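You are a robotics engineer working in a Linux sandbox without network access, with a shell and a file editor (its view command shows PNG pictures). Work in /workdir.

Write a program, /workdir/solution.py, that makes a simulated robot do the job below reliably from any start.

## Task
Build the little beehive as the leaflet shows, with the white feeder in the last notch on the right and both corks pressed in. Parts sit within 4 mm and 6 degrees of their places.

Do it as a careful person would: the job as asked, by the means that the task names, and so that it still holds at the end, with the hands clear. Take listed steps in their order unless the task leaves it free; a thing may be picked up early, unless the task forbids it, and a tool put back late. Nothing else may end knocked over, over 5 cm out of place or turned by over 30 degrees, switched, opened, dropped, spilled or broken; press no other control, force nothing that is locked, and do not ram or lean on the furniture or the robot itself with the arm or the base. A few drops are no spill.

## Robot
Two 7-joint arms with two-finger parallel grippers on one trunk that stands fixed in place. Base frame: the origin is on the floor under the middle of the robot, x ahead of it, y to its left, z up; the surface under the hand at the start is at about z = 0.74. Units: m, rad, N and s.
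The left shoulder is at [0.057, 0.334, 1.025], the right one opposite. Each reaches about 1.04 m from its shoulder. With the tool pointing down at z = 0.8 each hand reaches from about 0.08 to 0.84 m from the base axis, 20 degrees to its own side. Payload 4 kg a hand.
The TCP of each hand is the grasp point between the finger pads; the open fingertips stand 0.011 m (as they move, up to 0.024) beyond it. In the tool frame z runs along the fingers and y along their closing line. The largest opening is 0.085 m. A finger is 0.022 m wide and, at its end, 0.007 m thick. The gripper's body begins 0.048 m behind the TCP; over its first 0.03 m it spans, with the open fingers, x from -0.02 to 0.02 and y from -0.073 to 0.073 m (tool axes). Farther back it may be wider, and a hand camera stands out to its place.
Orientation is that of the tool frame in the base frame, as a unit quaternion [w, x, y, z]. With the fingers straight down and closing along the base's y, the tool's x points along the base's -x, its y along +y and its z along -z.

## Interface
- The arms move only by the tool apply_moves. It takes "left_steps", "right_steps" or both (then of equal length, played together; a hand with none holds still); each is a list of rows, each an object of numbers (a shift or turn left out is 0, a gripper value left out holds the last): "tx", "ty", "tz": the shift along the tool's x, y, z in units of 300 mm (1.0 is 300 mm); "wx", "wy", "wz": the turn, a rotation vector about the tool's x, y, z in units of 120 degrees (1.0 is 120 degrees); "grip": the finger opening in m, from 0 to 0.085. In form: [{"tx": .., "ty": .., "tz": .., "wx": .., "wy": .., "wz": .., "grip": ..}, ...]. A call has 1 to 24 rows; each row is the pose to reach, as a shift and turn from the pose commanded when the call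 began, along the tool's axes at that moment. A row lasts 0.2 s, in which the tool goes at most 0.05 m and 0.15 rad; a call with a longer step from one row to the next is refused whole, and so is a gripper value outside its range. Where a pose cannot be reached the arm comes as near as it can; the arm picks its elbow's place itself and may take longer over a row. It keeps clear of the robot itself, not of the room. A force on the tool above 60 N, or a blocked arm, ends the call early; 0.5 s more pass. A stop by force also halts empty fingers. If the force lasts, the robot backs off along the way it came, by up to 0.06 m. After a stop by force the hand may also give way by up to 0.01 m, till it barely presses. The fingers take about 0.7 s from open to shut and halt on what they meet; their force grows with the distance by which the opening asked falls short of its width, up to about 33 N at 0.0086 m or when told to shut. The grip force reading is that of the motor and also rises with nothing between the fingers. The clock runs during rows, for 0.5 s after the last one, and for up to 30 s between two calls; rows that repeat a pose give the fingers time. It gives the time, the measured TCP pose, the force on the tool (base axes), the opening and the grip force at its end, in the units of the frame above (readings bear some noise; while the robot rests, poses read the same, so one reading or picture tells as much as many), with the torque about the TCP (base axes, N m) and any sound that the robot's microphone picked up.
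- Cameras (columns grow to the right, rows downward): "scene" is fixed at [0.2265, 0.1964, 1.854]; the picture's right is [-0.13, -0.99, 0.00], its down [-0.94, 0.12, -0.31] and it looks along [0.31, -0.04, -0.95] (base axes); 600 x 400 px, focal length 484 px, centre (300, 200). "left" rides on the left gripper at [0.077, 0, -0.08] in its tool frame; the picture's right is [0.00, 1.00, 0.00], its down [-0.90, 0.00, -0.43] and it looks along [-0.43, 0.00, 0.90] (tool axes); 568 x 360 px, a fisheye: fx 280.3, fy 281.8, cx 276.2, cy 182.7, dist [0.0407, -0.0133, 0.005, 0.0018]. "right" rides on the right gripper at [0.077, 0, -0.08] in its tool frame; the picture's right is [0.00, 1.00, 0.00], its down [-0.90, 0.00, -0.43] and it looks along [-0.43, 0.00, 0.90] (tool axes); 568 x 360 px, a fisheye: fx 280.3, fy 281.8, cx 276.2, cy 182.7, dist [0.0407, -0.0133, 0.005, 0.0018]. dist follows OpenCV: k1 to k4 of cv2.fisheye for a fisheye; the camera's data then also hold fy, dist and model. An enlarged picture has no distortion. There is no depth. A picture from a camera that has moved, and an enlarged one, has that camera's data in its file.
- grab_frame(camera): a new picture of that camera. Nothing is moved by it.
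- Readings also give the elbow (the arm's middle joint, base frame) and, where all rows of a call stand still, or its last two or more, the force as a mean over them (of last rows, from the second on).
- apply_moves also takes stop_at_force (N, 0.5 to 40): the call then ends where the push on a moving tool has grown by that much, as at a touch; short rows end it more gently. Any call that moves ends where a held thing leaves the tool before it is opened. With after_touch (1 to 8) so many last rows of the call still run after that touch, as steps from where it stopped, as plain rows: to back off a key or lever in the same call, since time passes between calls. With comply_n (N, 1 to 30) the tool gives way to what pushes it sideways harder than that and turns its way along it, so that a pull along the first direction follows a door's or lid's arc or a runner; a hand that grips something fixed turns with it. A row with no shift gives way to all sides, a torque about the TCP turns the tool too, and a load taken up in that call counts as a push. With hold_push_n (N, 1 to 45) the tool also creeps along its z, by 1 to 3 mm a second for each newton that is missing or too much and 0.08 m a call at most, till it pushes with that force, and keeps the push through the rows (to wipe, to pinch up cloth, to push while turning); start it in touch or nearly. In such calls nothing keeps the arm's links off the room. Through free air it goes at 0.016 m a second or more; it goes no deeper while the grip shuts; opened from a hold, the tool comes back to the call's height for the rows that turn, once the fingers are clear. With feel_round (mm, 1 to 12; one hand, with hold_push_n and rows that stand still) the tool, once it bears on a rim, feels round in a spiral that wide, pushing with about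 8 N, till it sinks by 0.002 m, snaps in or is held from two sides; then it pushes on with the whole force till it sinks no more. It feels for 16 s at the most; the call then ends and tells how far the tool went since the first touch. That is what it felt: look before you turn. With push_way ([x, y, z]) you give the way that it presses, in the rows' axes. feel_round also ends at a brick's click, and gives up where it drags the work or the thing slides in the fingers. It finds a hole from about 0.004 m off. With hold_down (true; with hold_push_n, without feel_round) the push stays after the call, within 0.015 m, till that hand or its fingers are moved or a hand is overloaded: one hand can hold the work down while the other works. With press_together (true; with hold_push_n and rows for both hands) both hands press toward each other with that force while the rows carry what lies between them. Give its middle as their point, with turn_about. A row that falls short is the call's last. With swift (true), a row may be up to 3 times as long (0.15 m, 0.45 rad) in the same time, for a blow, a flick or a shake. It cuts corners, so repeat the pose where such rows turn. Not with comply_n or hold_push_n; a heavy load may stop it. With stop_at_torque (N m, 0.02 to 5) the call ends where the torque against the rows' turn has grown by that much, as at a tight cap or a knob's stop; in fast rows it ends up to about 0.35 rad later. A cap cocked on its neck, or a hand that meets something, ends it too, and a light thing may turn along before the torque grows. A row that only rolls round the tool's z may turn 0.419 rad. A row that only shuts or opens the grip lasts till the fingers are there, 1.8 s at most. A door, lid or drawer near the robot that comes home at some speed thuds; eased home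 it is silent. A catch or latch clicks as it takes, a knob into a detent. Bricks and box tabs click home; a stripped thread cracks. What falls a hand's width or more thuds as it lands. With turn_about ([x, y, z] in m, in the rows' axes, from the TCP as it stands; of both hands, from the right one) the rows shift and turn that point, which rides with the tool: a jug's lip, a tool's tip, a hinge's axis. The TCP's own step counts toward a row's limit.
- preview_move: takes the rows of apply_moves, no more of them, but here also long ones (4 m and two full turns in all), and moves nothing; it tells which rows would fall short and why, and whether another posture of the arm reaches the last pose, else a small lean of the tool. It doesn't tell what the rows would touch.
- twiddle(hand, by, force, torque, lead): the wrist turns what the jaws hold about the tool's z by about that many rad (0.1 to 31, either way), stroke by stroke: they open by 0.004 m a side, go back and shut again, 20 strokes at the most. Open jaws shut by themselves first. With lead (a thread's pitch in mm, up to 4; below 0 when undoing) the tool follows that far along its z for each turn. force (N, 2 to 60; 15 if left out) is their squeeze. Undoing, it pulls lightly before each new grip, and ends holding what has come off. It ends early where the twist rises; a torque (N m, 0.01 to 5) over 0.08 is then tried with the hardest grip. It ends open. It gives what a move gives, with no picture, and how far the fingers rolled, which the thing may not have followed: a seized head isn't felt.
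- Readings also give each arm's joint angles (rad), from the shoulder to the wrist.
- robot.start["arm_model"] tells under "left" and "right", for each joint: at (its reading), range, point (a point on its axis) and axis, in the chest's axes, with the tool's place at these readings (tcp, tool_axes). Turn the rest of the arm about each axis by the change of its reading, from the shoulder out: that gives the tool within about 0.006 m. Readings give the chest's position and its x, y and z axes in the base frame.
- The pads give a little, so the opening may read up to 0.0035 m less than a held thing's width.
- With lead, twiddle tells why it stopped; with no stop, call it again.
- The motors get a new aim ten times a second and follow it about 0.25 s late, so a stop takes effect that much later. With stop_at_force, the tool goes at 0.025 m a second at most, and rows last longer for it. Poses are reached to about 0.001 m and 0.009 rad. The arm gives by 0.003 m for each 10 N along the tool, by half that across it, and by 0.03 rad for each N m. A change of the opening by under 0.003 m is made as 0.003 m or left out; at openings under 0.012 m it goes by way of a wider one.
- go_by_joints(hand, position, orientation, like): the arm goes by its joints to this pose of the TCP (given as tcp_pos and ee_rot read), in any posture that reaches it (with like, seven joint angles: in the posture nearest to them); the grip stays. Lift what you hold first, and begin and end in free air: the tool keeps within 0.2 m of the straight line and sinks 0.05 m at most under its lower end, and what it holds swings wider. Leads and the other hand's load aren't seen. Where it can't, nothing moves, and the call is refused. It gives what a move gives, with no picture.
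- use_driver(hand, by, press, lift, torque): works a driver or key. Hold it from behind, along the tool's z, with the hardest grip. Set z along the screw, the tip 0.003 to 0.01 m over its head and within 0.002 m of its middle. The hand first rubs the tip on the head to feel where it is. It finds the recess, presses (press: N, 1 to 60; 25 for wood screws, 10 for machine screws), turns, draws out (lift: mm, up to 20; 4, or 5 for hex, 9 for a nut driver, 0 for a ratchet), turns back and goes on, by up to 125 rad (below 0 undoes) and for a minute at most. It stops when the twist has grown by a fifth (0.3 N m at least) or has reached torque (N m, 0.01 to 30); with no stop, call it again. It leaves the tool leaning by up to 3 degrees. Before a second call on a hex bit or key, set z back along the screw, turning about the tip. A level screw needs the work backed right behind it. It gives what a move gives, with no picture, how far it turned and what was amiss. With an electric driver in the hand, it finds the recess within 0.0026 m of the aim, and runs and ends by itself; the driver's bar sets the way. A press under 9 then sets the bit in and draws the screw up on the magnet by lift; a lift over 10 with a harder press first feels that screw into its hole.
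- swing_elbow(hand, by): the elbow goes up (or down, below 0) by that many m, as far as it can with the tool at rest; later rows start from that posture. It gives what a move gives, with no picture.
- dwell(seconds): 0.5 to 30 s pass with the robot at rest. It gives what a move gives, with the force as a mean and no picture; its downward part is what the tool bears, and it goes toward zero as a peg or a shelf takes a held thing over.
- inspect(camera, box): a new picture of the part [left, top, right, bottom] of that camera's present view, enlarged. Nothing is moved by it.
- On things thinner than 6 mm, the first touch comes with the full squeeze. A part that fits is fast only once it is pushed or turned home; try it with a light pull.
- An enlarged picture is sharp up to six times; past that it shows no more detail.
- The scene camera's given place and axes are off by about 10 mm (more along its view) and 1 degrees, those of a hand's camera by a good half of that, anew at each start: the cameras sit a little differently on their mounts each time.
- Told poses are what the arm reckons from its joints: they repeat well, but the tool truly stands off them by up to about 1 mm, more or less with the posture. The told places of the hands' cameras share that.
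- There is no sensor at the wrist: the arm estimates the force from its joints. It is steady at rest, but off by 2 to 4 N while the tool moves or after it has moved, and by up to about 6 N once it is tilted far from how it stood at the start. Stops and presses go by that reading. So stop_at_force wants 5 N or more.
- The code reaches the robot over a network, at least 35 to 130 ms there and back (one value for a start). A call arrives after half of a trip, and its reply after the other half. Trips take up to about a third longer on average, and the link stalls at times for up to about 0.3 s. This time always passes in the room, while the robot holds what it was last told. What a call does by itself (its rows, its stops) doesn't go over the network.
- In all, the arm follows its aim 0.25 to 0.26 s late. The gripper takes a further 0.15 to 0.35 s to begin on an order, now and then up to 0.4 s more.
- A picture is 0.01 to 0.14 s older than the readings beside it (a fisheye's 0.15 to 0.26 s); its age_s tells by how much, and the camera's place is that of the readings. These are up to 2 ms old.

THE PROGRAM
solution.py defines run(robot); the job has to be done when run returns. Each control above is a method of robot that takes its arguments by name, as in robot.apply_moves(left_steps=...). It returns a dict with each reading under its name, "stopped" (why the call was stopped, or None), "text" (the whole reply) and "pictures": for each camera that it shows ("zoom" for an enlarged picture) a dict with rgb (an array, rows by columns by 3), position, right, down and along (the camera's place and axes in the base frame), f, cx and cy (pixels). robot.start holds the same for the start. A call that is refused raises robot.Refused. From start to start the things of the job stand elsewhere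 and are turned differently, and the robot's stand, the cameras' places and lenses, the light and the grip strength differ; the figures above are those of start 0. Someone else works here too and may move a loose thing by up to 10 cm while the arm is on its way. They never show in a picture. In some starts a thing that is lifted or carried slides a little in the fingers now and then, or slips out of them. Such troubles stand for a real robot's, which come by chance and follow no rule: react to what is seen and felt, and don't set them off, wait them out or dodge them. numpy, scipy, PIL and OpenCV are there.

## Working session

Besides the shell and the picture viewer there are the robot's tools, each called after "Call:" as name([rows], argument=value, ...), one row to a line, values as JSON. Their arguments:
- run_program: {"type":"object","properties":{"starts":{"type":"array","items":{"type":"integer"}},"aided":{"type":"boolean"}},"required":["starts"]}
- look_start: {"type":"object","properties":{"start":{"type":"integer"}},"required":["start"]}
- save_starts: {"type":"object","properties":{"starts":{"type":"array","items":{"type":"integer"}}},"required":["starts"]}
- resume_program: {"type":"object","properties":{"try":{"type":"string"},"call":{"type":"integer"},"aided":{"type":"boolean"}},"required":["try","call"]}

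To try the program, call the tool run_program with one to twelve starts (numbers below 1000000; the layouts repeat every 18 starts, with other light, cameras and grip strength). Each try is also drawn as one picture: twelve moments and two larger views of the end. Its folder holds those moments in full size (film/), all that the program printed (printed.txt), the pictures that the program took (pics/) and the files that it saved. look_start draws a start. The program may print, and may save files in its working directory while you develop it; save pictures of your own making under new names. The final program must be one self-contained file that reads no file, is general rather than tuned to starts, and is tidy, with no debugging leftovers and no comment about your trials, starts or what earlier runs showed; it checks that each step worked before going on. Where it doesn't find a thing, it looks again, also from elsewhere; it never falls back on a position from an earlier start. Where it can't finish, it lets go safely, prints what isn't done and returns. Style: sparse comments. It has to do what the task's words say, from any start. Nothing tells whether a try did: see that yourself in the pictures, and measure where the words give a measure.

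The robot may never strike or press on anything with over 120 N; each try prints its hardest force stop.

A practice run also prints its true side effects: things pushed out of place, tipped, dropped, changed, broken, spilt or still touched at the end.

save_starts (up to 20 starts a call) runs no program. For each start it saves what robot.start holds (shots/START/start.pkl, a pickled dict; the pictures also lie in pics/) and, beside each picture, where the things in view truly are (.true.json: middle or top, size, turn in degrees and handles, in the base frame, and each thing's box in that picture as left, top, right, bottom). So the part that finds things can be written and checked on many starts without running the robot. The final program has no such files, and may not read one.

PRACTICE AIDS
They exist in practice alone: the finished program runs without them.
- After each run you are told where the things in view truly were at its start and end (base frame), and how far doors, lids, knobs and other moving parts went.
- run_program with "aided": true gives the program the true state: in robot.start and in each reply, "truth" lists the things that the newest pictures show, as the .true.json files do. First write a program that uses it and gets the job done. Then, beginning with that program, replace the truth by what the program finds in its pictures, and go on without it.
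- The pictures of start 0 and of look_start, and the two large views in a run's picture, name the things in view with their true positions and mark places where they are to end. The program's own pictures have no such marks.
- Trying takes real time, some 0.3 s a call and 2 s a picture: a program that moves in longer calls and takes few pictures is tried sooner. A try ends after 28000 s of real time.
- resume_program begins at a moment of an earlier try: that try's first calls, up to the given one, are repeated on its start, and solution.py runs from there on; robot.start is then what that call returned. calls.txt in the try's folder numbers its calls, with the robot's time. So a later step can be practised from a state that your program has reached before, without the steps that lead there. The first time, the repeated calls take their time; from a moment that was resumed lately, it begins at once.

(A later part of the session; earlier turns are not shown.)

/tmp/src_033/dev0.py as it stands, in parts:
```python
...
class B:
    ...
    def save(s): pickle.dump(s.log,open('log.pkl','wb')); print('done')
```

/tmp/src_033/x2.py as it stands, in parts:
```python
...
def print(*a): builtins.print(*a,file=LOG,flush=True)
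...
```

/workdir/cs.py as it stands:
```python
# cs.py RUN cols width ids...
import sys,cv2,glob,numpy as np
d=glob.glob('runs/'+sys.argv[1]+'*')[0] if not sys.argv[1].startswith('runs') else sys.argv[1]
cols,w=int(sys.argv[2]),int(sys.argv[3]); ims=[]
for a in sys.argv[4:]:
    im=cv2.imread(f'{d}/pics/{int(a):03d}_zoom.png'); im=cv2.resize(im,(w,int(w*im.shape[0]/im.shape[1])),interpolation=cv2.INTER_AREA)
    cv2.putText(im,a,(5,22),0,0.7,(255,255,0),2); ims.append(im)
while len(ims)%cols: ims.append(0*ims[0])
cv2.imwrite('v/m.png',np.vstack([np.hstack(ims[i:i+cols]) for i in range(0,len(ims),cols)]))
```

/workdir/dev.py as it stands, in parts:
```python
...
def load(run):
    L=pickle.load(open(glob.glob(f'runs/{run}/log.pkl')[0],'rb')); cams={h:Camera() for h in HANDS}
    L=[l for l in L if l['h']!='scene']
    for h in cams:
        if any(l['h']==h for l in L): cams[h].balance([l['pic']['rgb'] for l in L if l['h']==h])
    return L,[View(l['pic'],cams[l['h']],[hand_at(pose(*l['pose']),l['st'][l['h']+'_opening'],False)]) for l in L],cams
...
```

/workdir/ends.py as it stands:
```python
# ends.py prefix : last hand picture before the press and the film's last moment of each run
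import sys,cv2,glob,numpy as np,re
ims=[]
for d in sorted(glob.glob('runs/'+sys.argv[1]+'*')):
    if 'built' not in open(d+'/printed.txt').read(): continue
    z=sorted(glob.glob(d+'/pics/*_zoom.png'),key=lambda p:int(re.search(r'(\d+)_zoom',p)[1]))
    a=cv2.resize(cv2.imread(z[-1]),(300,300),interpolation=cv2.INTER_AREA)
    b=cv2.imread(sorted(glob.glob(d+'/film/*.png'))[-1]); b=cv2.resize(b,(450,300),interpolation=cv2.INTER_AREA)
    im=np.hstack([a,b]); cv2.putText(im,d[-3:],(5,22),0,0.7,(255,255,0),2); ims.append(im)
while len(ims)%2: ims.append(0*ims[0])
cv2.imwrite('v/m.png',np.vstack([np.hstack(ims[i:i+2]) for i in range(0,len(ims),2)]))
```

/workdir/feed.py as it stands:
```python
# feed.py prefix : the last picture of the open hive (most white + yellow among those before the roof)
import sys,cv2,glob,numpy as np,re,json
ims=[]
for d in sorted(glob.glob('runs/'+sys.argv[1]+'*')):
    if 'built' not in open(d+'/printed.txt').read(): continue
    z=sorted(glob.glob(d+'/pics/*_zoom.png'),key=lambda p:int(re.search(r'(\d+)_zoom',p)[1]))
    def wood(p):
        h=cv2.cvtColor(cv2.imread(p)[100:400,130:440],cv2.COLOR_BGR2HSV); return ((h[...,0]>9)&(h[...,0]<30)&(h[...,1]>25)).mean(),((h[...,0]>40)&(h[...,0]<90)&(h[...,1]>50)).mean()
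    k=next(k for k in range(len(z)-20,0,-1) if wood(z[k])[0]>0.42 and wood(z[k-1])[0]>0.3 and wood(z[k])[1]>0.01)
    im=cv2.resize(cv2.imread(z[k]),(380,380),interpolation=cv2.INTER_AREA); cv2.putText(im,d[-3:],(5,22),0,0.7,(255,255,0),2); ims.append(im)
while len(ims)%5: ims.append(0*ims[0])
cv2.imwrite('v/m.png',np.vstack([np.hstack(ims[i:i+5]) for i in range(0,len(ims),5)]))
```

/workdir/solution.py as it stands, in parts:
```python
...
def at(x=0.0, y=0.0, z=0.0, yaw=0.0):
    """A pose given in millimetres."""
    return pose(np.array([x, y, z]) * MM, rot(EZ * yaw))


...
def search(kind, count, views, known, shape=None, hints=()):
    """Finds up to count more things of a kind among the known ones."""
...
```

```bash
cd /workdir && cp solution.py /tmp/solution_035.py; timeout 200 python3 feed.py 035_; cp v/m.png v/feed035.png; timeout 100 python3 ends.py 035_; cp v/m.png v/ends035.png; cat > t98.py <<'EOF'
# looks round after the survey, and what the hand did just before
import glob,json,re,sys
for d in sorted(glob.glob('runs/'+sys.argv[1]+'*')):
    z=sorted(glob.glob(d+'/pics/*_zoom.json'),key=lambda p:int(re.search(r'(\d+)_zoom',p)[1]))
    J=[json.load(open(p)) for p in z]; ids=[int(re.search(r'(\d+)_zoom',p)[1]) for p in z]
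    high=[abs(j['position'][2]-J[0]['position'][2])<0.004 and abs(j['along'][2]-J[0]['along'][2])<0.003 for j in J]
    C=[l.split()[3] for l in open(d+'/calls.txt') if re.match(r'\d+ [\d.]+ s',l)]; at=[i for i,c in enumerate(C) if c=='inspect']
    out=[]
    for k in range(23,len(z)-1):
        if high[k] and high[k+1] and not high[k-1]: out.append((ids[k-2],ids[k-1],ids[k],ids[k+1],''.join(c[0] for c in C[at[k-2]:at[k]])))
    print(d[-3:],out)
EOF
python3 t98.py 035_; echo check on logged runs; python3 t98.py 032_; head -3 runs/035_start306/calls.txt
```

```text
306 []
307 [(258, 261, 269, 271, 'iaaiaaaaag')]
308 [(195, 197, 202, 204, 'igiaag')]
309 [(389, 395, 398, 400, 'iaaaaigg')]
310 [(561, 564, 570, 572, 'igiggggg')]
311 [(553, 556, 567, 569, 'iaaiaaaaaaaaag'), (835, 838, 848, 850, 'iaaiaaagggggg')]
312 []
313 [(193, 196, 203, 205, 'iaaiaaaag')]
314 []
323 [(591, 593, 595, 597, 'igig')]
check on logged runs
286 [(401, 406, 409, 411, 'iaaaaig')]
287 [(70, 73, 88, 90, 'iaaiaaaaagggggg'), (639, 641, 648, 650, 'iaiaaaaag'), (779, 782, 791, 793, 'iaaiaaaaaaag'), (799, 802, 814, 816, 'iaaiaaaaaaaaag')]
288 [(741, 744, 751, 753, 'iaaiaaaaag')]
289 []
290 []
291 [(388, 393, 396, 398, 'iaaaaigg')]
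292 []
293 [(650, 652, 654, 656, 'igig'), (662, 666, 677, 679, 'iaaiaaaaaaaaag')]
294 []
295 [(228, 234, 240, 242, 'iaaaaaiaaag'), (591, 594, 609, 611, 'iaaiaaaaaaaaaggggg'), (720, 723, 733, 735, 'iaaiaaaaaaaag')]
1 2.5 s go_by_joints
2 4.8 s go_by_joints
3 9.3 s go_by_joints
```

View /workdir/v/feed035.png

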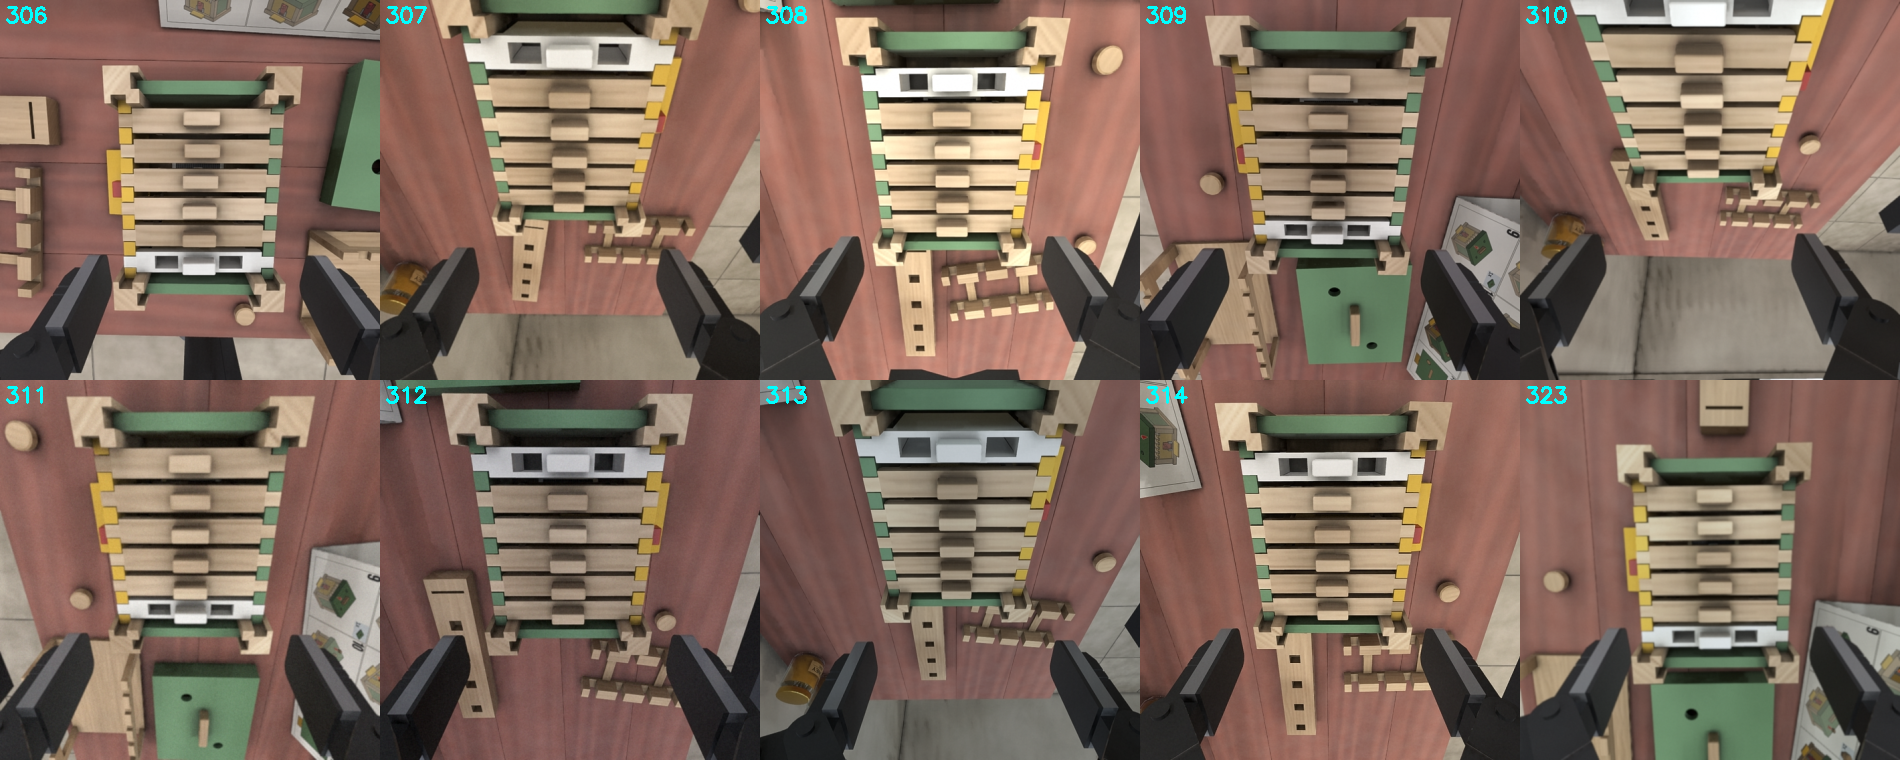

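View /workdir/v/ends035.png

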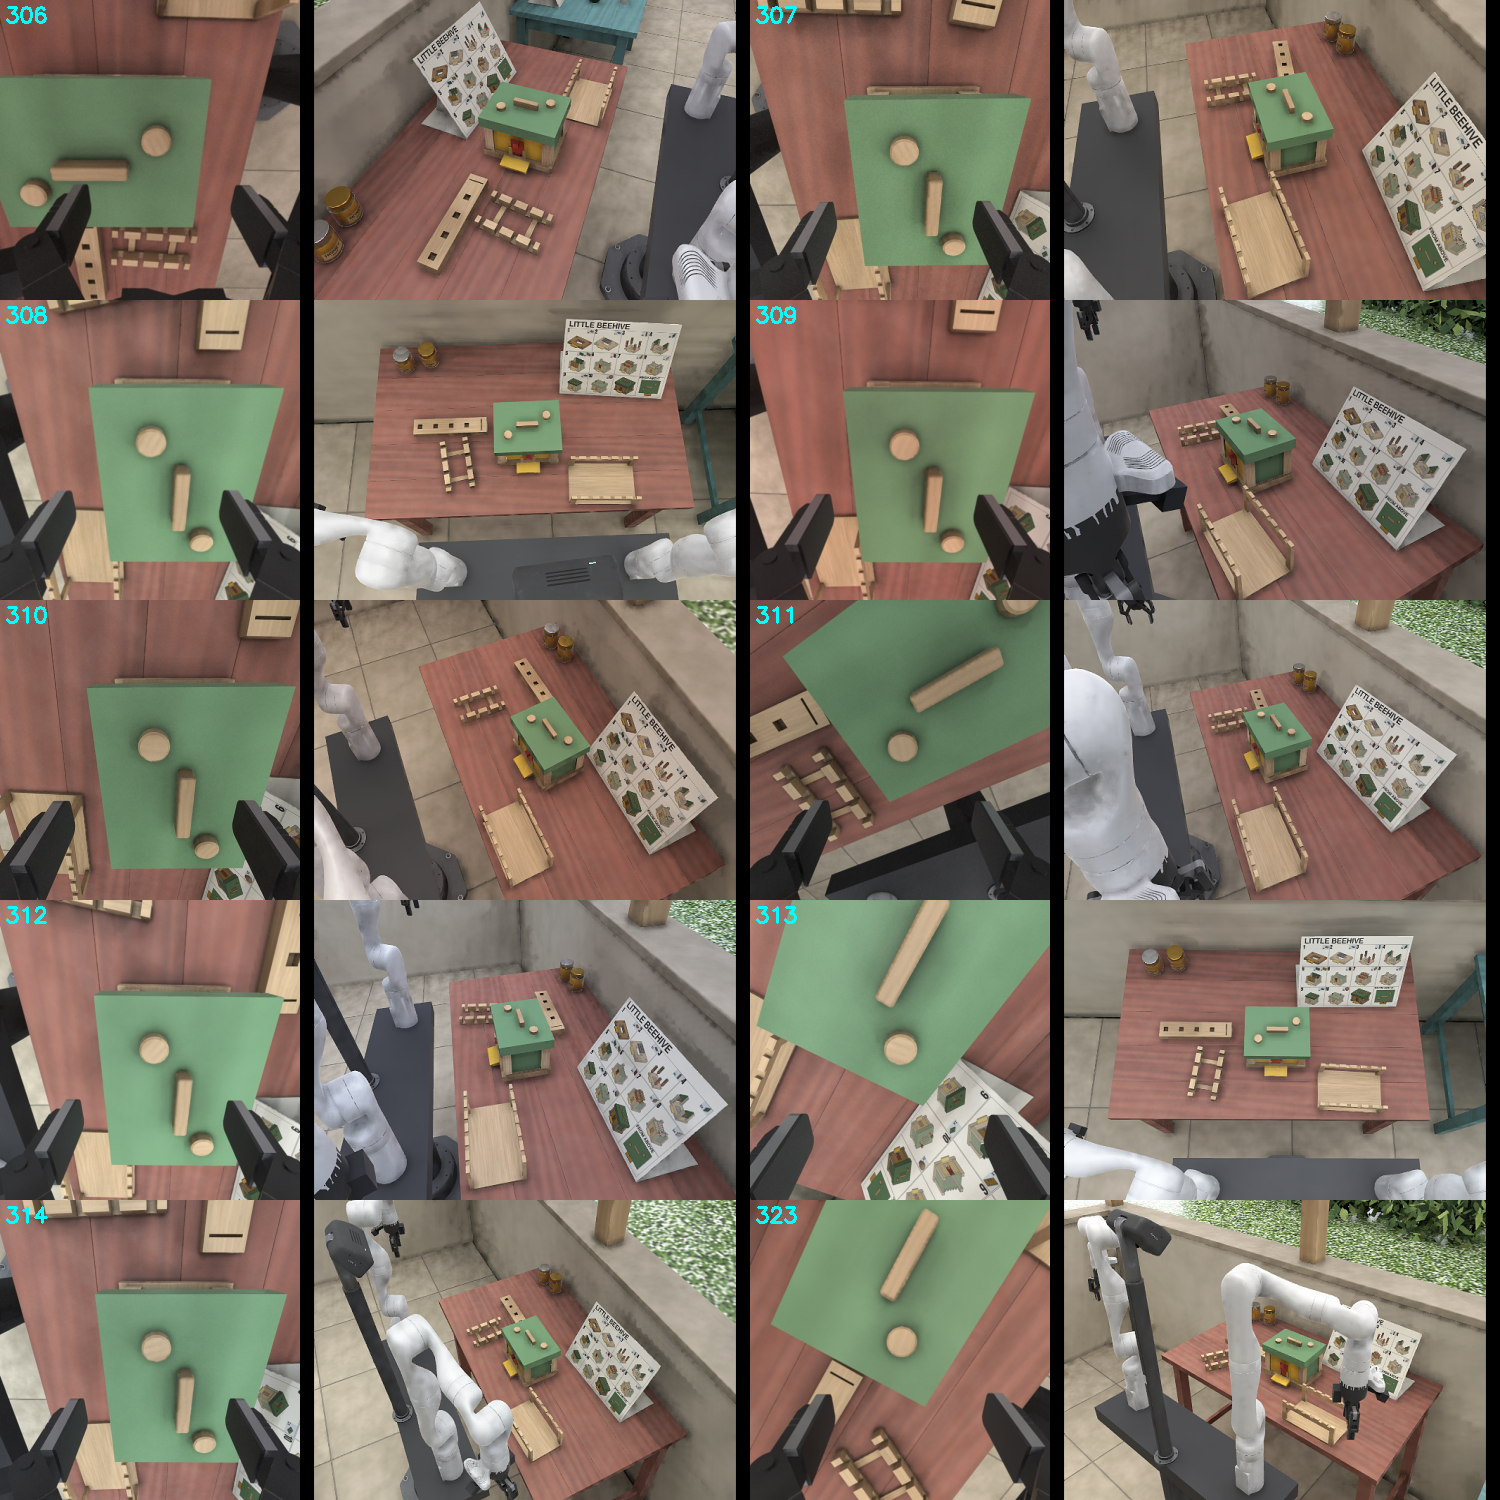

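```bash
cd /workdir && cmp solution.py /tmp/solution_035.py && echo same && wc -l solution.py && grep -nE "open\(|imwrite|\.save\(|pickle|truth" solution.py; for s in 306 307 308 309 310 311 312 313 314 323; do echo "== $s"; cat runs/035_start$s/printed.txt | head -20; grep -ciE "thud" runs/035_start$s/calls.txt; done; timeout 60 python3 cs.py runs/035_start307 4 420 258 261 269 271 && cp v/m.png v/s307.png; timeout 60 python3 cs.py runs/035_start311 4 420 553 556 567 569 835 838 848 850 && cp v/m.png v/s311.png; timeout 60 python3 cs.py runs/035_start313 4 420 193 196 203 205 && cp v/m.png v/s313.png; python3 -c "
from PIL import Image
ims=[Image.open('v/s%d.png'%s).convert('RGB') for s in (307,311,313)]
W=max(i.width for i in ims);H=sum(i.height for i in ims)
o=Image.new('RGB',(W,H));y=0
for i in ims:o.paste(i,(0,y));y+=i.height
o.save('v/slips.png');print(o.size)"
```

```text
same
2352 solution.py
== 306
The hive is built.
0
== 307
The hive is built.
0
== 308
The hive is built.
0
== 309
The hive is built.
0
== 310
The hive is built.
0
== 311
The hive is built.
0
== 312
The hive is built.
0
== 313
The hive is built.
0
== 314
The hive is built.
0
== 323
The hive is built.
0
(1680, 1680)
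```

View /workdir/v/slips.png

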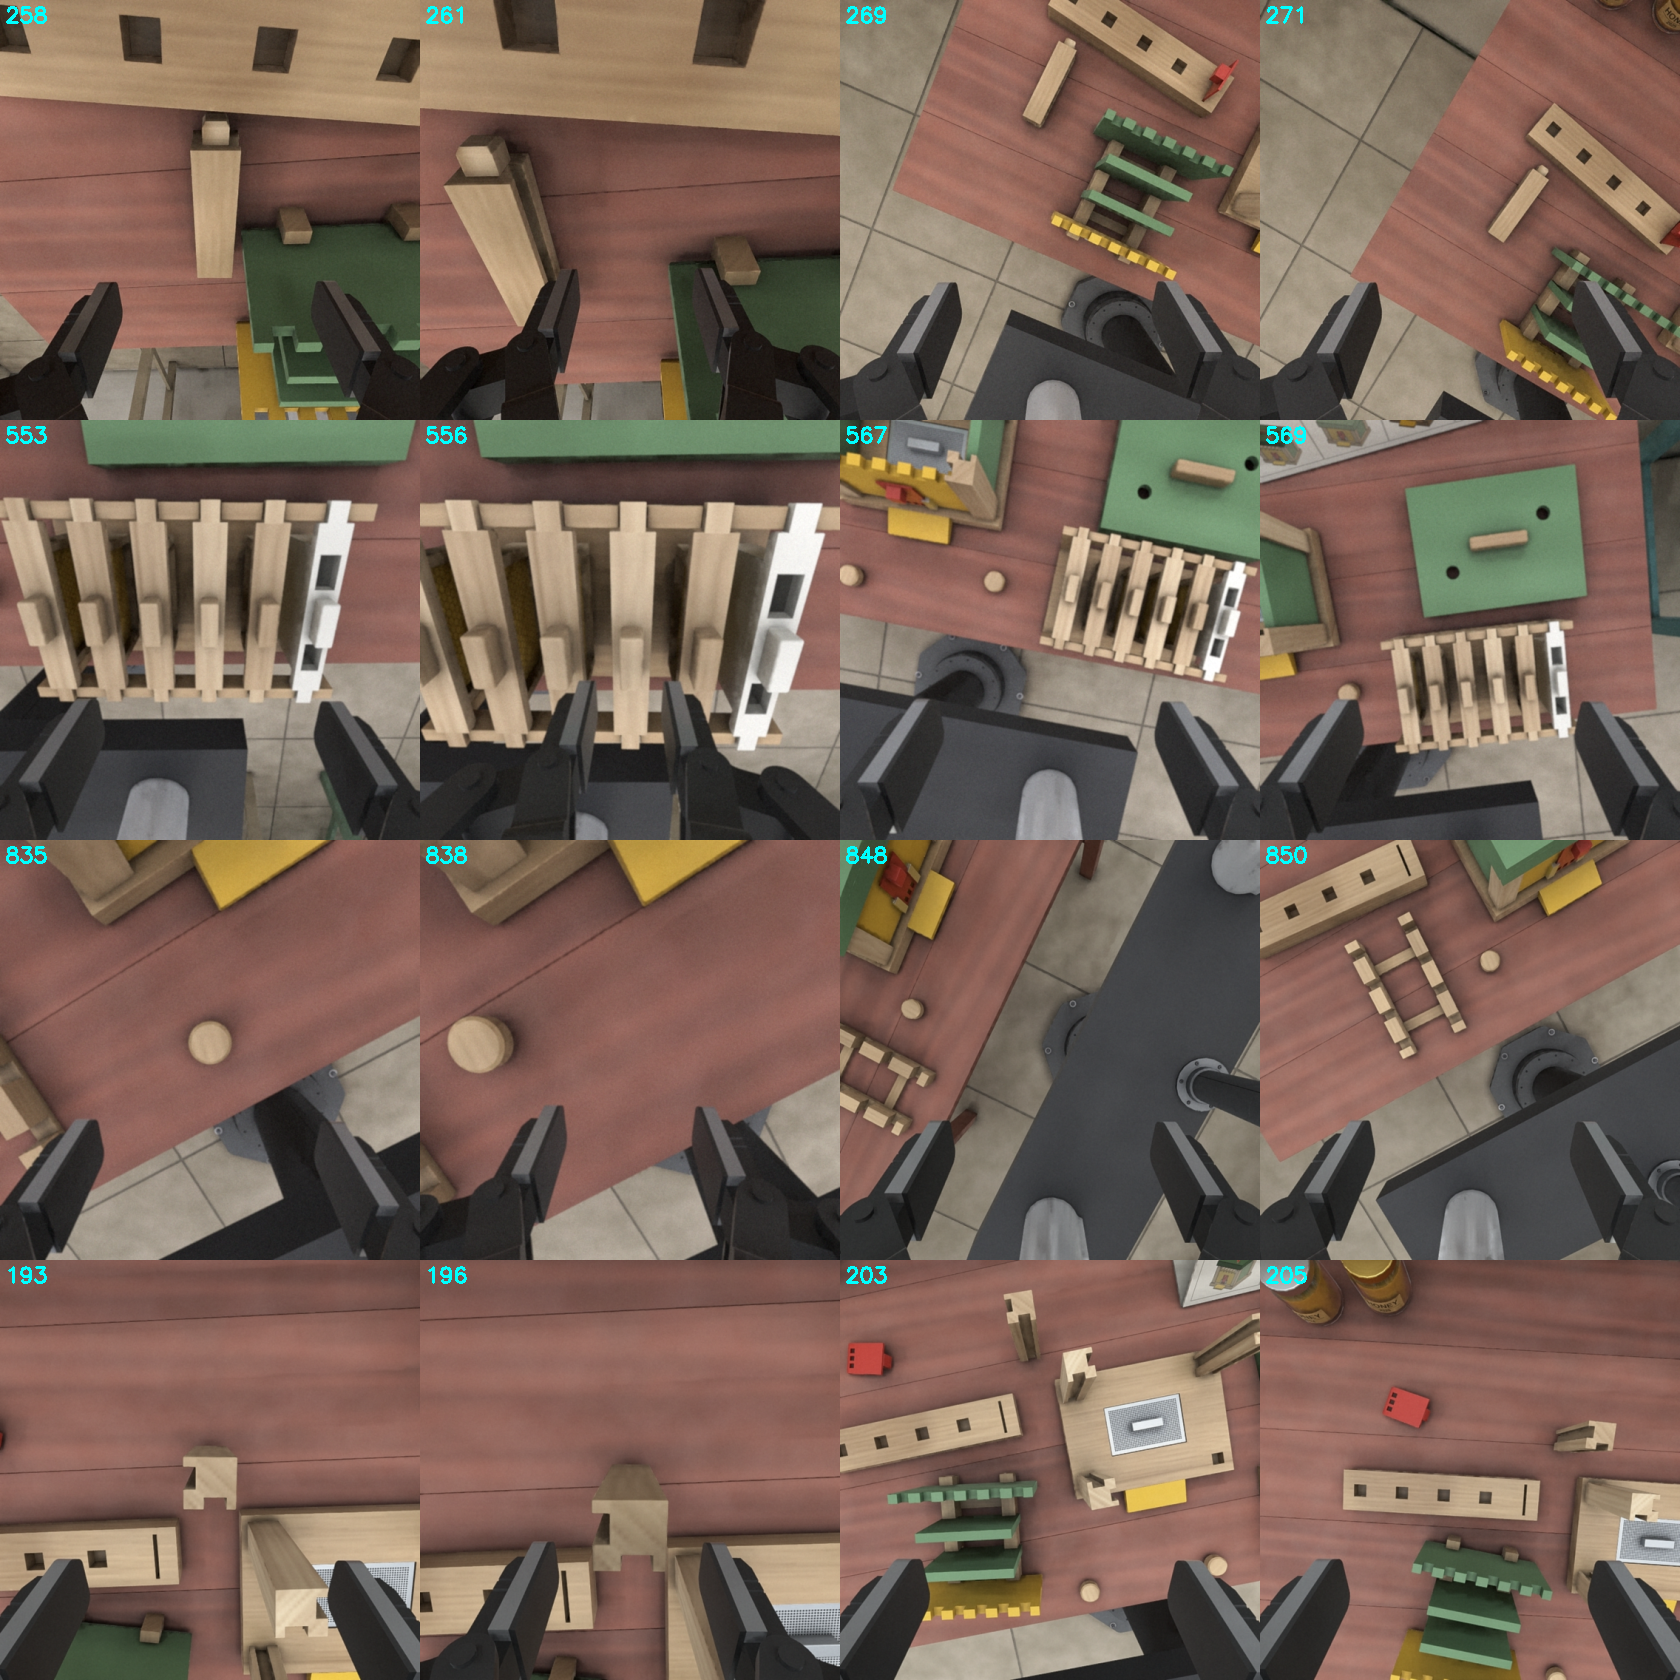

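```bash
cd /workdir && show(){ echo "== $1 $2-$3"; awk -v a=$2 -v b=$3 '{n=$1+0} n>=a && n<=b' runs/035_start$1/calls.txt | cut -c1-330; }; show 307 257 270; show 311 553 568; show 311 835 849; show 313 193 204; cat t98.py; timeout 60 python3 t98.py 035_
```

```text
== 307 257-270
257 510.6 s apply_moves
258 511.0 s inspect
259 512.1 s apply_moves
260 517.3 s go_by_joints
261 518.5 s apply_moves
262 518.9 s inspect
263 520.6 s apply_moves
264 523.4 s apply_moves
265 523.8 s inspect
266 524.8 s apply_moves
267 526.4 s apply_moves
268 528.2 s apply_moves
269 529.8 s apply_moves
270 531.8 s apply_moves
== 311 553-568
553 959.4 s apply_moves
554 959.7 s inspect
555 965.6 s go_by_joints
556 966.0 s inspect
557 967.4 s apply_moves
558 970.0 s apply_moves
559 970.3 s inspect
560 971.3 s apply_moves
561 972.9 s apply_moves
562 974.9 s apply_moves
563 976.2 s apply_moves
564 981.6 s apply_moves
565 982.5 s apply_moves
566 985.9 s go_by_joints
567 986.8 s apply_moves
568 987.2 s inspect
== 311 835-849
835 1450.3 s go_by_joints
836 1453.0 s go_by_joints
837 1456.3 s go_by_joints
838 1458.9 s go_by_joints
839 1459.3 s inspect
840 1461.1 s apply_moves
841 1462.8 s apply_moves
842 1467.6 s apply_moves
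843 1468.8 s apply_moves
844 1470.5 s apply_moves
845 1473.7 s go_by_joints
846 1476.7 s go_by_joints
== 313 193-204
193 386.1 s apply_moves
194 386.6 s inspect
195 387.7 s apply_moves
196 388.1 s inspect
197 389.2 s apply_moves
198 389.7 s inspect
199 390.6 s apply_moves
200 391.0 s inspect
201 391.9 s apply_moves
202 392.3 s inspect
203 396.4 s apply_moves
204 396.9 s inspect
# looks round after the survey, and what the hand did just before
import glob,json,re,sys
for d in sorted(glob.glob('runs/'+sys.argv[1]+'*')):
    z=sorted(glob.glob(d+'/pics/*_zoom.json'),key=lambda p:int(re.search(r'(\d+)_zoom',p)[1]))
    J=[json.load(open(p)) for p in z]; ids=[int(re.search(r'(\d+)_zoom',p)[1]) for p in z]
    high=[abs(j['position'][2]-J[0]['position'][2])<0.004 and abs(j['along'][2]-J[0]['along'][2])<0.003 for j in J]
    C=[l.split()[3] for l in open(d+'/calls.txt') if re.match(r'\d+ [\d.]+ s',l)]; at=[i for i,c in enumerate(C) if c=='inspect']
    out=[]
    for k in range(23,len(z)-1):
        if high[k] and high[k+1] and not high[k-1]: out.append((ids[k-2],ids[k-1],ids[k],ids[k+1],''.join(c[0] for c in C[at[k-2]:at[k]])))
    print(d[-3:],out)
306 []
307 [(258, 261, 269, 271, 'iaaiaaaaag')]
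308 [(195, 197, 202, 204, 'igiaag')]
309 [(389, 395, 398, 400, 'iaaaaigg')]
310 [(561, 564, 570, 572, 'igiggggg')]
311 [(553, 556, 567, 569, 'iaaiaaaaaaaaag'), (835, 838, 848, 850, 'iaaiaaagggggg')]
312 []
313 [(193, 196, 203, 205, 'iaaiaaaag')]
314 []
323 [(591, 593, 595, 597, 'igig')]
```

```bash
cd /workdir && grep -nE "^\s*def |^class " solution.py | sed -n 1,200p | cut -c1-120; ls runs/035_start307
```

```text
25:def pose(p=(0, 0, 0), R=None):
33:def rot(v):
37:def rotvec(R):
41:def at(x=0.0, y=0.0, z=0.0, yaw=0.0):
46:def turn(v):
50:def apply(T, points):
54:def shifted(T, d):
58:def nudged(T, step, pivot):
63:def norm(v):
67:def unit(v):
71:def gap(A, B):
75:def apart(A, B, far, angle):
79:def yaw_of(T):
83:def levelled(T):
87:def along_line(a, b):
94:def thin(rows, count):
98:def segment_distance(p, a, b):
109:def block(colour, x, y, z, holes=()):
111:    def span(*ranges):
128:def around(c, r):
132:class Shape:
135:    def __init__(self, boxes, rings=(), pitch=3.0, drums=(), faint_above=np.inf):
146:    def bound(self, corners):
151:    def outward(self):
155:    def inside(self, p):
159:    def sample_edges(self, rings, pitch, drums):
190:    def sample_faces(self, pitch):
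204:    def hides(self, eye, points, grow=0.0):
210:        def crossed(lo, hi, rows):
218:    def distance(self, points):
223:class Group(Shape):
226:    def __init__(self, bodies):
235:    def inside(self, p):
238:    def hides(self, eye, points, grow=0.0):
245:class Body:
246:    def __init__(self, kind, T, shape=None):
251:    def middle(self):
255:    def bottom(self):
258:    def put(self, T):
262:def joined(bodies):
266:def carry(bodies, T):
279:def kit():
285:    def hanger(colour, holes=()):
289:    def disc(r, z):
320:def fingertip(opening):
326:def hand_shape(opening_mm, camera):
351:def hand_at(T, opening, camera=True):
363:def hue_of(rgb):
368:def hue_table():
377:def pick(image, uv, how=cv2.INTER_LINEAR):
381:class Camera:
384:    def __init__(self):
387:    def balance(self, images):
397:class View:
400:    def __init__(self, picture, camera, blinds=()):
409:    def T(self):
413:    def smooth(self):
416:    def colour(self, uv):
420:    def labels(self):
429:    def grain(self):
436:    def project(self, points):
440:    def within(self, uv, border=3):
443:    def scale(self, point):
446:    def sees(self, points, bodies):
460:    def cover(self, body):
468:    def unexplained(self, bodies):
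477:    def tinted(self, points, tints):
480:    def edges_of(self, body, others):
505:    def faces_of(self, body, others):
511:    def find_edges(self, points, ways, reach):
531:    def lines(self):
536:    def stray_lines(self, bodies, tints):
553:    def agreement(self, points, ways, blurred):
562:def best_views(body, views, others, count):
576:def evidence(body, views, others):
595:def quality(body, views, others=()):
600:def polish(body, views, others, spread, axes=np.eye(3), pivot=None, rounds=5, first=200):
627:class Belief:
630:    def __init__(self, body, doubt, axes=np.eye(3), pivot=None, T=None):
635:    def rows(self):
641:def fit(beliefs, views, others=(), reaches=(3, 2, 1.2, 0.8, 0.8), loose=None):
654:        def add(keys, J, r):
686:class Wireframe:
689:    def __init__(self, views, known, tints):
706:    def heights(eye, rays, other_eye, other_rays):
717:    def propose(self, shape, count):
751:    def likeness(self, shape, poses):
761:class ColourSpace:
764:    def __init__(self, views, known, colours, cell=0.004):
788:    def spots(self, mask):
791:    def propose(self, shape, rests, count):
843:def spins(count, span=2 * PI, tilt=(0, 0, 0)):
847:def resting(shape, rotations, height=0):
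851:def usual_rests(kind, shape):
858:def odd_rests(kind, shape):
869:def guesses(kind, known):
876:def look_alikes(body):
878:    def about(R, *point):
894:def belief_in(body, free=False):
902:def nearby(body, others, far=0.12):
906:def telltale(body, views, others):
915:def first_tries(body, free):
924:def unrolled(T, before):
931:def settle(body, views, others, wide=1.0, free=False):
964:def absent(body, views, others):
971:def clashes(body, others):
984:def fallen(kind, views, known):
999:def search(kind, count, views, known, shape=None, hints=()):
1003:    def chosen(least):
1010:    def attempt(poses, wide=1.0, free=False):
1026:def align(views, known, built):
1032:def search_all(views, known, built=(), hints=()):
1034:    def missing(kind):
1052:def survey_ground(views, known):
1075:def floor_in(view, T):
1085:def find_floor(views):
1095:def calibrate(camera, rolled, others, floor):
1102:    def unpack(x):
1105:    def misfit(x):
1127:class Trouble(Exception):
1131:class Blocked(Trouble):
1135:class Lost(Trouble):
1139:class Slipped(Lost):
1143:def clearance(points, slack, bodies, far=0.06):
1156:def room(body, bodies, far=0.06):
1160:def backed(T, far):
1164:def between(A, B, share):
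1168:def limb(a, b):
1172:class Arm:
1173:    def __init__(self, robot, readings, name):
1191:    def pose(self):
1196:    def joints(self):
1200:    def opening(self):
1204:    def force(self):
1207:    def forward(self, q):
1216:    def solve(self, T, joints=7):
1232:    def facing(self, point, tilt):
1236:    def bodies(self, q):
1241:    def rest(self):
1244:    def call(self, control, goal=None, **arguments):
1259:    def move(self, *poses, pace=0.045, **options):
1275:    def feel(self, *poses, pace=0.005, force=TOUCH):
1278:    def grip(self, opening):
1281:    def swing(self, goal):
1296:    def travel(self, goal, obstacles, load=None):
1300:        def free(T):
1303:        def height(T):
1306:        def exits(T, q, joints):
1320:        def swept(way, bar):
1354:    def look(self, blinds=()):
1369:def sits(part, seat, times=1):
1377:class Bench:
1380:    def __init__(self, robot):
1386:    def other(self, arm):
1389:    def loose(self, kind):
1392:    def without(self, *bodies):
1395:    def robot_parts(self, arm):
1399:    def park(self, arm):
1403:    def go(self, arm, T, part=None):
1408:    def look(self, arm):
1411:    def look_from(self, arm, spots):
1423:    def rolled_views(self, arm, floor):
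1432:    def survey(self):
1453:    def missing(self):
1456:    def forget_absent(self, views):
1462:    def find_hive(self, views):
1471:    def audit(self, views):
1487:    def measure_hive(self, arm, tool):
1496:    def find_anew(self, part, near=None, *poses):
1500:    def recount(self, near=None, views=(), hints=()):
1546:class Grasp:
1549:    def __init__(self, T, width, cost):
1555:def pinches(point, across, width, depth, tilts, cost=0.0, base=None):
1568:def grasps(kind):
1616:class Place:
1619:    def __init__(self, host, local, depth, stops=None, lean=np.zeros(3), fall=0):
1623:    def aim(self, offset=(0, 0, 0)):
1627:    def rest(self, kind):
1632:def empty_slots(kind, hive):
1654:def seats_near(part, hive):
1659:def stations(bench, part, things):
1679:def stable(part):
1688:def holds(bench, kind, T, rise, things, among=None, top=None):
1710:def finger_room(way, width, obstacles):
1723:def least_cost(found):
1727:def cheapest(jobs):
1731:def pair_up(part, takes, place, leaves):
1736:def lift_of(part):
1741:def reach(bench, kind, place, things, among=None):
1749:def plan(bench, parts, slots):
1769:def detour(bench, part, takes, leaves, later):
1771:    def remaining(places):
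1802:def sideways(part, T):
1809:def plumb_in(tool):
1814:def lowest_tip(R):
1819:def refit(belief, views, others, rivals=(), spreads=(), enough=0.7):
1823:    def attempt(T, handicap, doubt=0, spread=None):
1843:class Carry:
1846:    def __init__(self, bench, job):
1854:    def spot(self, wide):
calls.txt
film
film.png
pics
printed.txt
solution.py
```

```bash
cd /workdir && sed -n 1843,1990p solution.py; cat > /tmp/q.py <<'E'
import glob,json,re
import numpy as np
for s,pics in ((307,(258,261,269)),(311,(553,556,567)),(311,(835,838,848)),(313,(193,196,203)),(308,(195,197,202))):
    d='runs/035_start%d'%s
    z=sorted(glob.glob(d+'/pics/*_zoom.json'),key=lambda p:int(re.search(r'(\d+)_zoom',p)[1]))
    ids=[int(re.search(r'(\d+)_zoom',p)[1]) for p in z]
    L=[l.strip() for l in open(d+'/calls.txt') if re.match(r'\d+ [\d.]+ s',l)]
    at=[i for i,l in enumerate(L) if l.split()[3]=='inspect']
    k0,k1=ids.index(pics[0]),ids.index(pics[-1])
    print('==',s,pics,[np.round(json.load(open(z[ids.index(p)]))['position'],3).tolist() for p in pics[:2]], 'before', ids[k0-3:k0], 'after', ids[k1:k1+10])
    print(' | '.join(L[at[k0]:at[k1]+1]))
    print([p.split('/')[-1] for p in sorted(glob.glob(d+'/pics/*.png')) if pics[0]<=int(re.search(r'(\d+)_\w+\.png',p.split('/')[-1])[1])<=pics[-1]])
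E
timeout 60 python3 /tmp/q.py
```

```text
class Carry:
    """One job: a part is taken, brought over its place, let in and released."""

    def __init__(self, bench, job):
        self.bench, self.job = bench, job
        self.arm, self.part, self.grasp = job.arm, job.part, job.grasp
        self.origin, self.taken, self.held, self.plumb = None, None, None, None
        self.side_views, self.bumped = [], False
        self.trusted, bench.recounted = bench.recounted, False
        self.expected = 0.6 if job.part.kind == "cork" else 0.87

    def spot(self, wide):
        """Looks at the part where it stands."""
        view, others = self.bench.look(self.arm), self.bench.without(self.part)
        seen = self.part.put(self.part.T)
        refit(Belief(seen, wide * np.array([0.002, 0.002, 0.001, 0.015, 0.015, 0.04])), [view], others)
        for free in (False, True):
            if seen.quality < SURE + 0.06 or wide == 1 and not free:
                trial = settle(self.part.put(self.part.T), [view], others, wide, free)
                if trial.quality > seen.quality + (0.05 if gap(trial.T, seen.T)[1] < 1 or self.part.kind == "cork" else -0.03):
                    seen = trial
        for seat in seats_near(self.part, self.bench.hive):
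            trial = self.part.put(seat)
            refit(Belief(trial, SEATED), [view], others)
            if trial.quality > seen.quality - 0.08:
                seen = trial
        if self.side_views and seen.quality > CLOSE:
            both = seen.put(seen.T)
            fit([Belief(both, (0.003, 0.003, 0.002, 0.03, 0.03, 0.04))], [view, *self.side_views], others)
            if quality(both, [view], others) > seen.quality - 0.15 and quality(both, self.side_views, others) > SEEN:
                seen.T = both.T
        # A part that was moved along its length still matches in part.
        if seen.quality < (CLOSE if self.trusted else max(CLOSE, self.expected - 0.15)):
            raise Lost(f"the {self.part.kind} is not where it was")
        self.part.T, self.expected = seen.T, seen.quality
        return view

    def look_aside(self, hover):
        """Takes a picture with the wrist rolled, since one alone tells little of a thin or tilted part's distance."""
        obstacles = [TABLE_TOP, self.bench.clutter, *self.bench.things, *self.bench.robot_parts(self.arm)]
        points, options = apply(self.part.T, thin(self.part.shape.face, 60)), []
        for roll in (1.5, -1.5, 1.1, -1.1, 0.7, -0.7):
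            T = backed(hover, 0.01) @ turn(EZ * roll)
            q = self.arm.solve(T)
            free = min(room(hand_at(between(T, hover, share), OPEN), obstacles) for share in (0, 0.25, 0.5, 0.75))
            if q is not None and abs(q - self.arm.solve(hover))[6] < 2 and free > 0.022:
                hidden = [b.shape.hides(apply(inv(b.T) @ T, LENS), apply(inv(b.T), points)) for b in self.bench.without(self.part)]
                options.append((np.any(hidden, axis=0).mean() - 0.3 * abs(roll), T))
        if options:
            with contextlib.suppress(Blocked):
                self.bench.go(self.arm, min(options, key=lambda option: option[0])[1])
                self.side_views = [self.bench.look(self.arm)]

    def approach(self):
        """Hovers over the part; tells whether a close look bears out the plan."""
        before = self.part.T
        hover = backed(before @ self.grasp.T, HOVER)
        if self.part.kind == "gate" or before[2, 2] < 0.97:
            self.look_aside(hover)
        self.bench.go(self.arm, hover)
        view = self.spot(1.0)
        if not self.trusted and self.bench.forget_absent([view]):
            self.bench.recount(self.part.middle)
            return False
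        return self.still_fits(before)

    def still_fits(self, before):
        found = holds(self.bench, self.part.kind, self.part.T, lift_of(self.part), self.bench.without(self.part),
                      [(self.arm, self.grasp)])
        for hold in found.values():
            self.job = self.job._replace(take=hold.opening)
        return bool(found) and gap(before, self.part.T)[1] < 0.4

    def take(self):
        arm, part = self.arm, self.part
        arm.grip(self.job.take)
        for far in (0.04, 0.034, 0.012, 0):
            aim = backed(part.T @ self.grasp.T, far)
            if not arm.feel(aim, pace=0.005 if far else 0.002) and gap(arm.pose, aim)[0] > 3 * MM:
                raise Trouble(f"the fingers met something beside the {part.kind}")
            if far == 0.04:
                before = part.T
                self.spot(0.4)
                if apart(before, part.T, 0.002, 0.03) and not self.still_fits(before):
                    raise Trouble(f"the {part.kind} lies otherwise than it seemed")
        arm.grip(0)
        if abs(arm.opening - self.grasp.width) > (11 * MM if self.grasp.rough else min(3.5 * MM, 0.7 * self.grasp.width)):
            raise Trouble(f"the fingers did not close on the {part.kind}")
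        error = inv(arm.pose) @ part.T @ self.grasp.T
        self.taken = self.held = pose(error[:3, 3] * [1, 0, 1], rot(rotvec(error) * EY)) @ inv(self.grasp.T)
        part.T, part.quality, self.plumb = arm.pose @ self.held, 0.7 * (part.kind != "gate"), plumb_in(arm.pose)

    def lift(self):
        """Lifts the part clear; if it leans in a holder's slot it is righted first, since it would wedge there."""
        arm, part, others = self.arm, self.part, self.bench.without(self.part)
        holders = [b for b in others if b.kind in ("rack", "strip") and part.T[2, 2] > 0.85 and room(part, [b]) < 2 * MM]
        foot, lean = apply(part.T, (TABLE + 0.02 - part.T[2, 3]) * EZ), np.cross(part.T[:3, 2], EZ)
        start, rise = arm.pose, lift_of(part) * EZ
        for most in (0.04, 0.1) if holders and norm(lean) > 0.03 else ():
            T = nudged(arm.pose, np.r_[MM * EZ, unit(lean) * min(norm(lean), most)], foot)
            if all(arm.solve(P) is not None and room(hand_at(P, arm.opening), others) > 0 for P in (T, shifted(T, rise))):
                start = T
        self.origin = Place(TABLE_TOP, inv(TABLE_TOP.T) @ start @ self.held, rise[2] / MM - 20)
        way = [start] * apart(start, arm.pose, MM, 0.01) + [shifted(start, rise)]
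        if not (arm.feel(*way, force=12) or arm.feel(way[-1], force=12)):
            raise Trouble(f"the {part.kind} does not come free")
        if any(self.came_along(holder, rise, foot) for holder in holders):
            arm.feel(start)
            self.check_grip()
            self.release(self.job.take)
            raise Trouble(f"the {part.kind} sticks in its holder")

    def came_along(self, holder, rise, foot):
        self.check_grip()
        views, others = [self.bench.look(self.arm)], self.bench.without(holder)
        stayed, risen = holder.put(holder.T), holder.put(shifted(holder.T, rise))
        refit(Belief(stayed, ON_TABLE), views, others, spreads=[(0.004, 0.004, 0, 0, 0, 0.03)], enough=SEEN)
        if stayed.quality < SEEN:
            refit(Belief(risen, FREE, pivot=foot + rise), views, others, spreads=[(0.002, 0.002, 0.004, 0.08, 0.08, 0.02)])
        return risen.quality > max(CLOSE, stayed.quality + 0.1)

    def check_grip(self):
        if self.arm.opening < 0.5 * self.grasp.width:
            raise Slipped(f"the {self.part.kind} slipped out")
        self.part.T = self.arm.pose @ self.held

    def rivals(self, pivot):
        """Other poses that the held part may have: as it was taken, a little aside, or swung or slid between the pads."""
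        part, tool = self.part, self.arm.pose
        pads = apply(tool, [(x * MM, 0, fingertip(self.grasp.width) - z * MM) for x in range(-10, 11, 4) for z in range(0, 20, 4)])
        ways = [self.plumb, plumb_in(tool)][:1 + (norm(self.plumb - plumb_in(tool)) > 0.15)]
        steps = [2 * EY] + [3 * EX, 6 * EX] * (part.kind != "cork")
        aside = [shifted(part.T, s * MM * tool[:3, :3] @ step) for step in steps for s in (1, -1)]
        swung = [nudged(part.T, np.r_[0, 0, 0, s * angle * tool[:3, 1]], pivot) for angle in (0.06, 0.13, 0.21) for s in (1, -1)]
        slid = [shifted(part.T, far * MM * tool[:3, :3] @ way) for way in ways for far in (3, 6, 9, 12, 15, 18, 22)]
        slid = [T for T in slid if part.shape.distance(apply(inv(T), pads)).min() < 2.5 * MM]
        return [tool @ inv(self.grasp.T), *aside, *swung, *slid]

    def sight(self, place, wide=False):
        """Measures the held part, which may have slid, and its place in one picture."""
        self.check_grip()
        bench, part, tool = self.bench, self.part, self.arm.pose
        views = [bench.look(self.arm)]
        pads = apply(tool, (fingertip(self.grasp.width) - 0.008) * EZ)
        axes = tool[:3, :3] @ np.c_[np.cross(EY, self.plumb), EY, self.plumb]
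        doubt = np.array(IN_HAND) * ([3, 1, 1, 1, 6, 1] if self.bumped else [1, 1, 1, 1, 3, 1] if self.side_views else 1)
        rivals, slides, enough = self.rivals(pads), SLIDES, 0.75 if self.bumped else max(CLOSE, part.quality - 0.15)
        if part.kind == "gate" and self.grasp.edge_on:
== 307 (258, 261, 269) [[0.677, 0.467, 0.919], [0.664, 0.47, 0.871]] before [243, 249, 254] after [269, 271, 273, 275, 277, 280, 285, 289, 293, 298]
221 435.2 s inspect | 222 437.0 s apply_moves | 223 439.6 s apply_moves | 224 439.9 s inspect | 225 440.9 s apply_moves | 226 442.7 s apply_moves | 227 443.6 s apply_moves | 228 445.0 s apply_moves | 229 445.9 s apply_moves | 230 449.4 s go_by_joints | 231 449.8 s inspect
['258_zoom.png', '261_zoom.png', '269_zoom.png']
== 311 (553, 556, 567) [[0.475, -0.412, 1.032], [0.476, -0.412, 0.983]] before [539, 541, 546] after [567, 569, 571, 573, 576, 579, 588, 590, 592, 594]
501 882.3 s inspect | 502 883.9 s apply_moves | 503 886.5 s apply_moves | 504 886.8 s inspect | 505 887.9 s apply_moves | 506 889.4 s apply_moves | 507 891.2 s apply_moves | 508 892.5 s apply_moves | 509 894.6 s apply_moves | 510 895.8 s apply_moves | 511 897.7 s apply_moves | 512 898.7 s apply_moves | 513 900.2 s apply_moves | 514 902.3 s go_by_joints | 515 902.6 s inspect
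['553_zoom.png', '556_zoom.png', '567_zoom.png']
== 311 (835, 838, 848) [[0.385, 0.026, 0.961], [0.396, 0.02, 0.912]] before [820, 822, 827] after [848, 850, 852, 854, 856, 865, 868, 877, 879, 881]
775 1334.1 s inspect | 776 1335.6 s apply_moves | 777 1338.3 s apply_moves | 778 1338.7 s inspect | 779 1340.0 s apply_moves | 780 1341.4 s apply_moves | 781 1343.0 s apply_moves | 782 1345.8 s go_by_joints | 783 1348.4 s go_by_joints | 784 1351.1 s go_by_joints | 785 1353.7 s go_by_joints | 786 1356.3 s go_by_joints | 787 1358.8 s go_by_joints | 788 1359.2 s inspect
['835_zoom.png', '838_zoom.png', '848_zoom.png']
== 313 (193, 196, 203) [[0.753, 0.221, 1.046], [0.765, 0.221, 0.998]] before [183, 186, 191] after [203, 205, 207, 209, 211, 214, 217, 227, 229, 231]
161 330.7 s inspect | 162 332.4 s apply_moves | 163 335.1 s apply_moves | 164 335.5 s inspect | 165 337.7 s apply_moves | 166 339.7 s apply_moves | 167 340.8 s apply_moves | 168 342.0 s apply_moves | 169 344.3 s go_by_joints | 170 344.8 s inspect
['193_zoom.png', '196_zoom.png', '203_zoom.png']
== 308 (195, 197, 202) [[0.453, 0.225, 1.044], [0.732, 0.44, 1.032]] before [185, 187, 189] after [202, 204, 206, 208, 210, 212, 216, 225, 228, 230]
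163 330.2 s inspect | 164 339.8 s go_by_joints | 165 340.2 s inspect | 166 343.1 s apply_moves | 167 344.4 s apply_moves | 168 347.3 s go_by_joints | 169 347.7 s inspect
['195_zoom.png', '197_zoom.png', '202_zoom.png']
```

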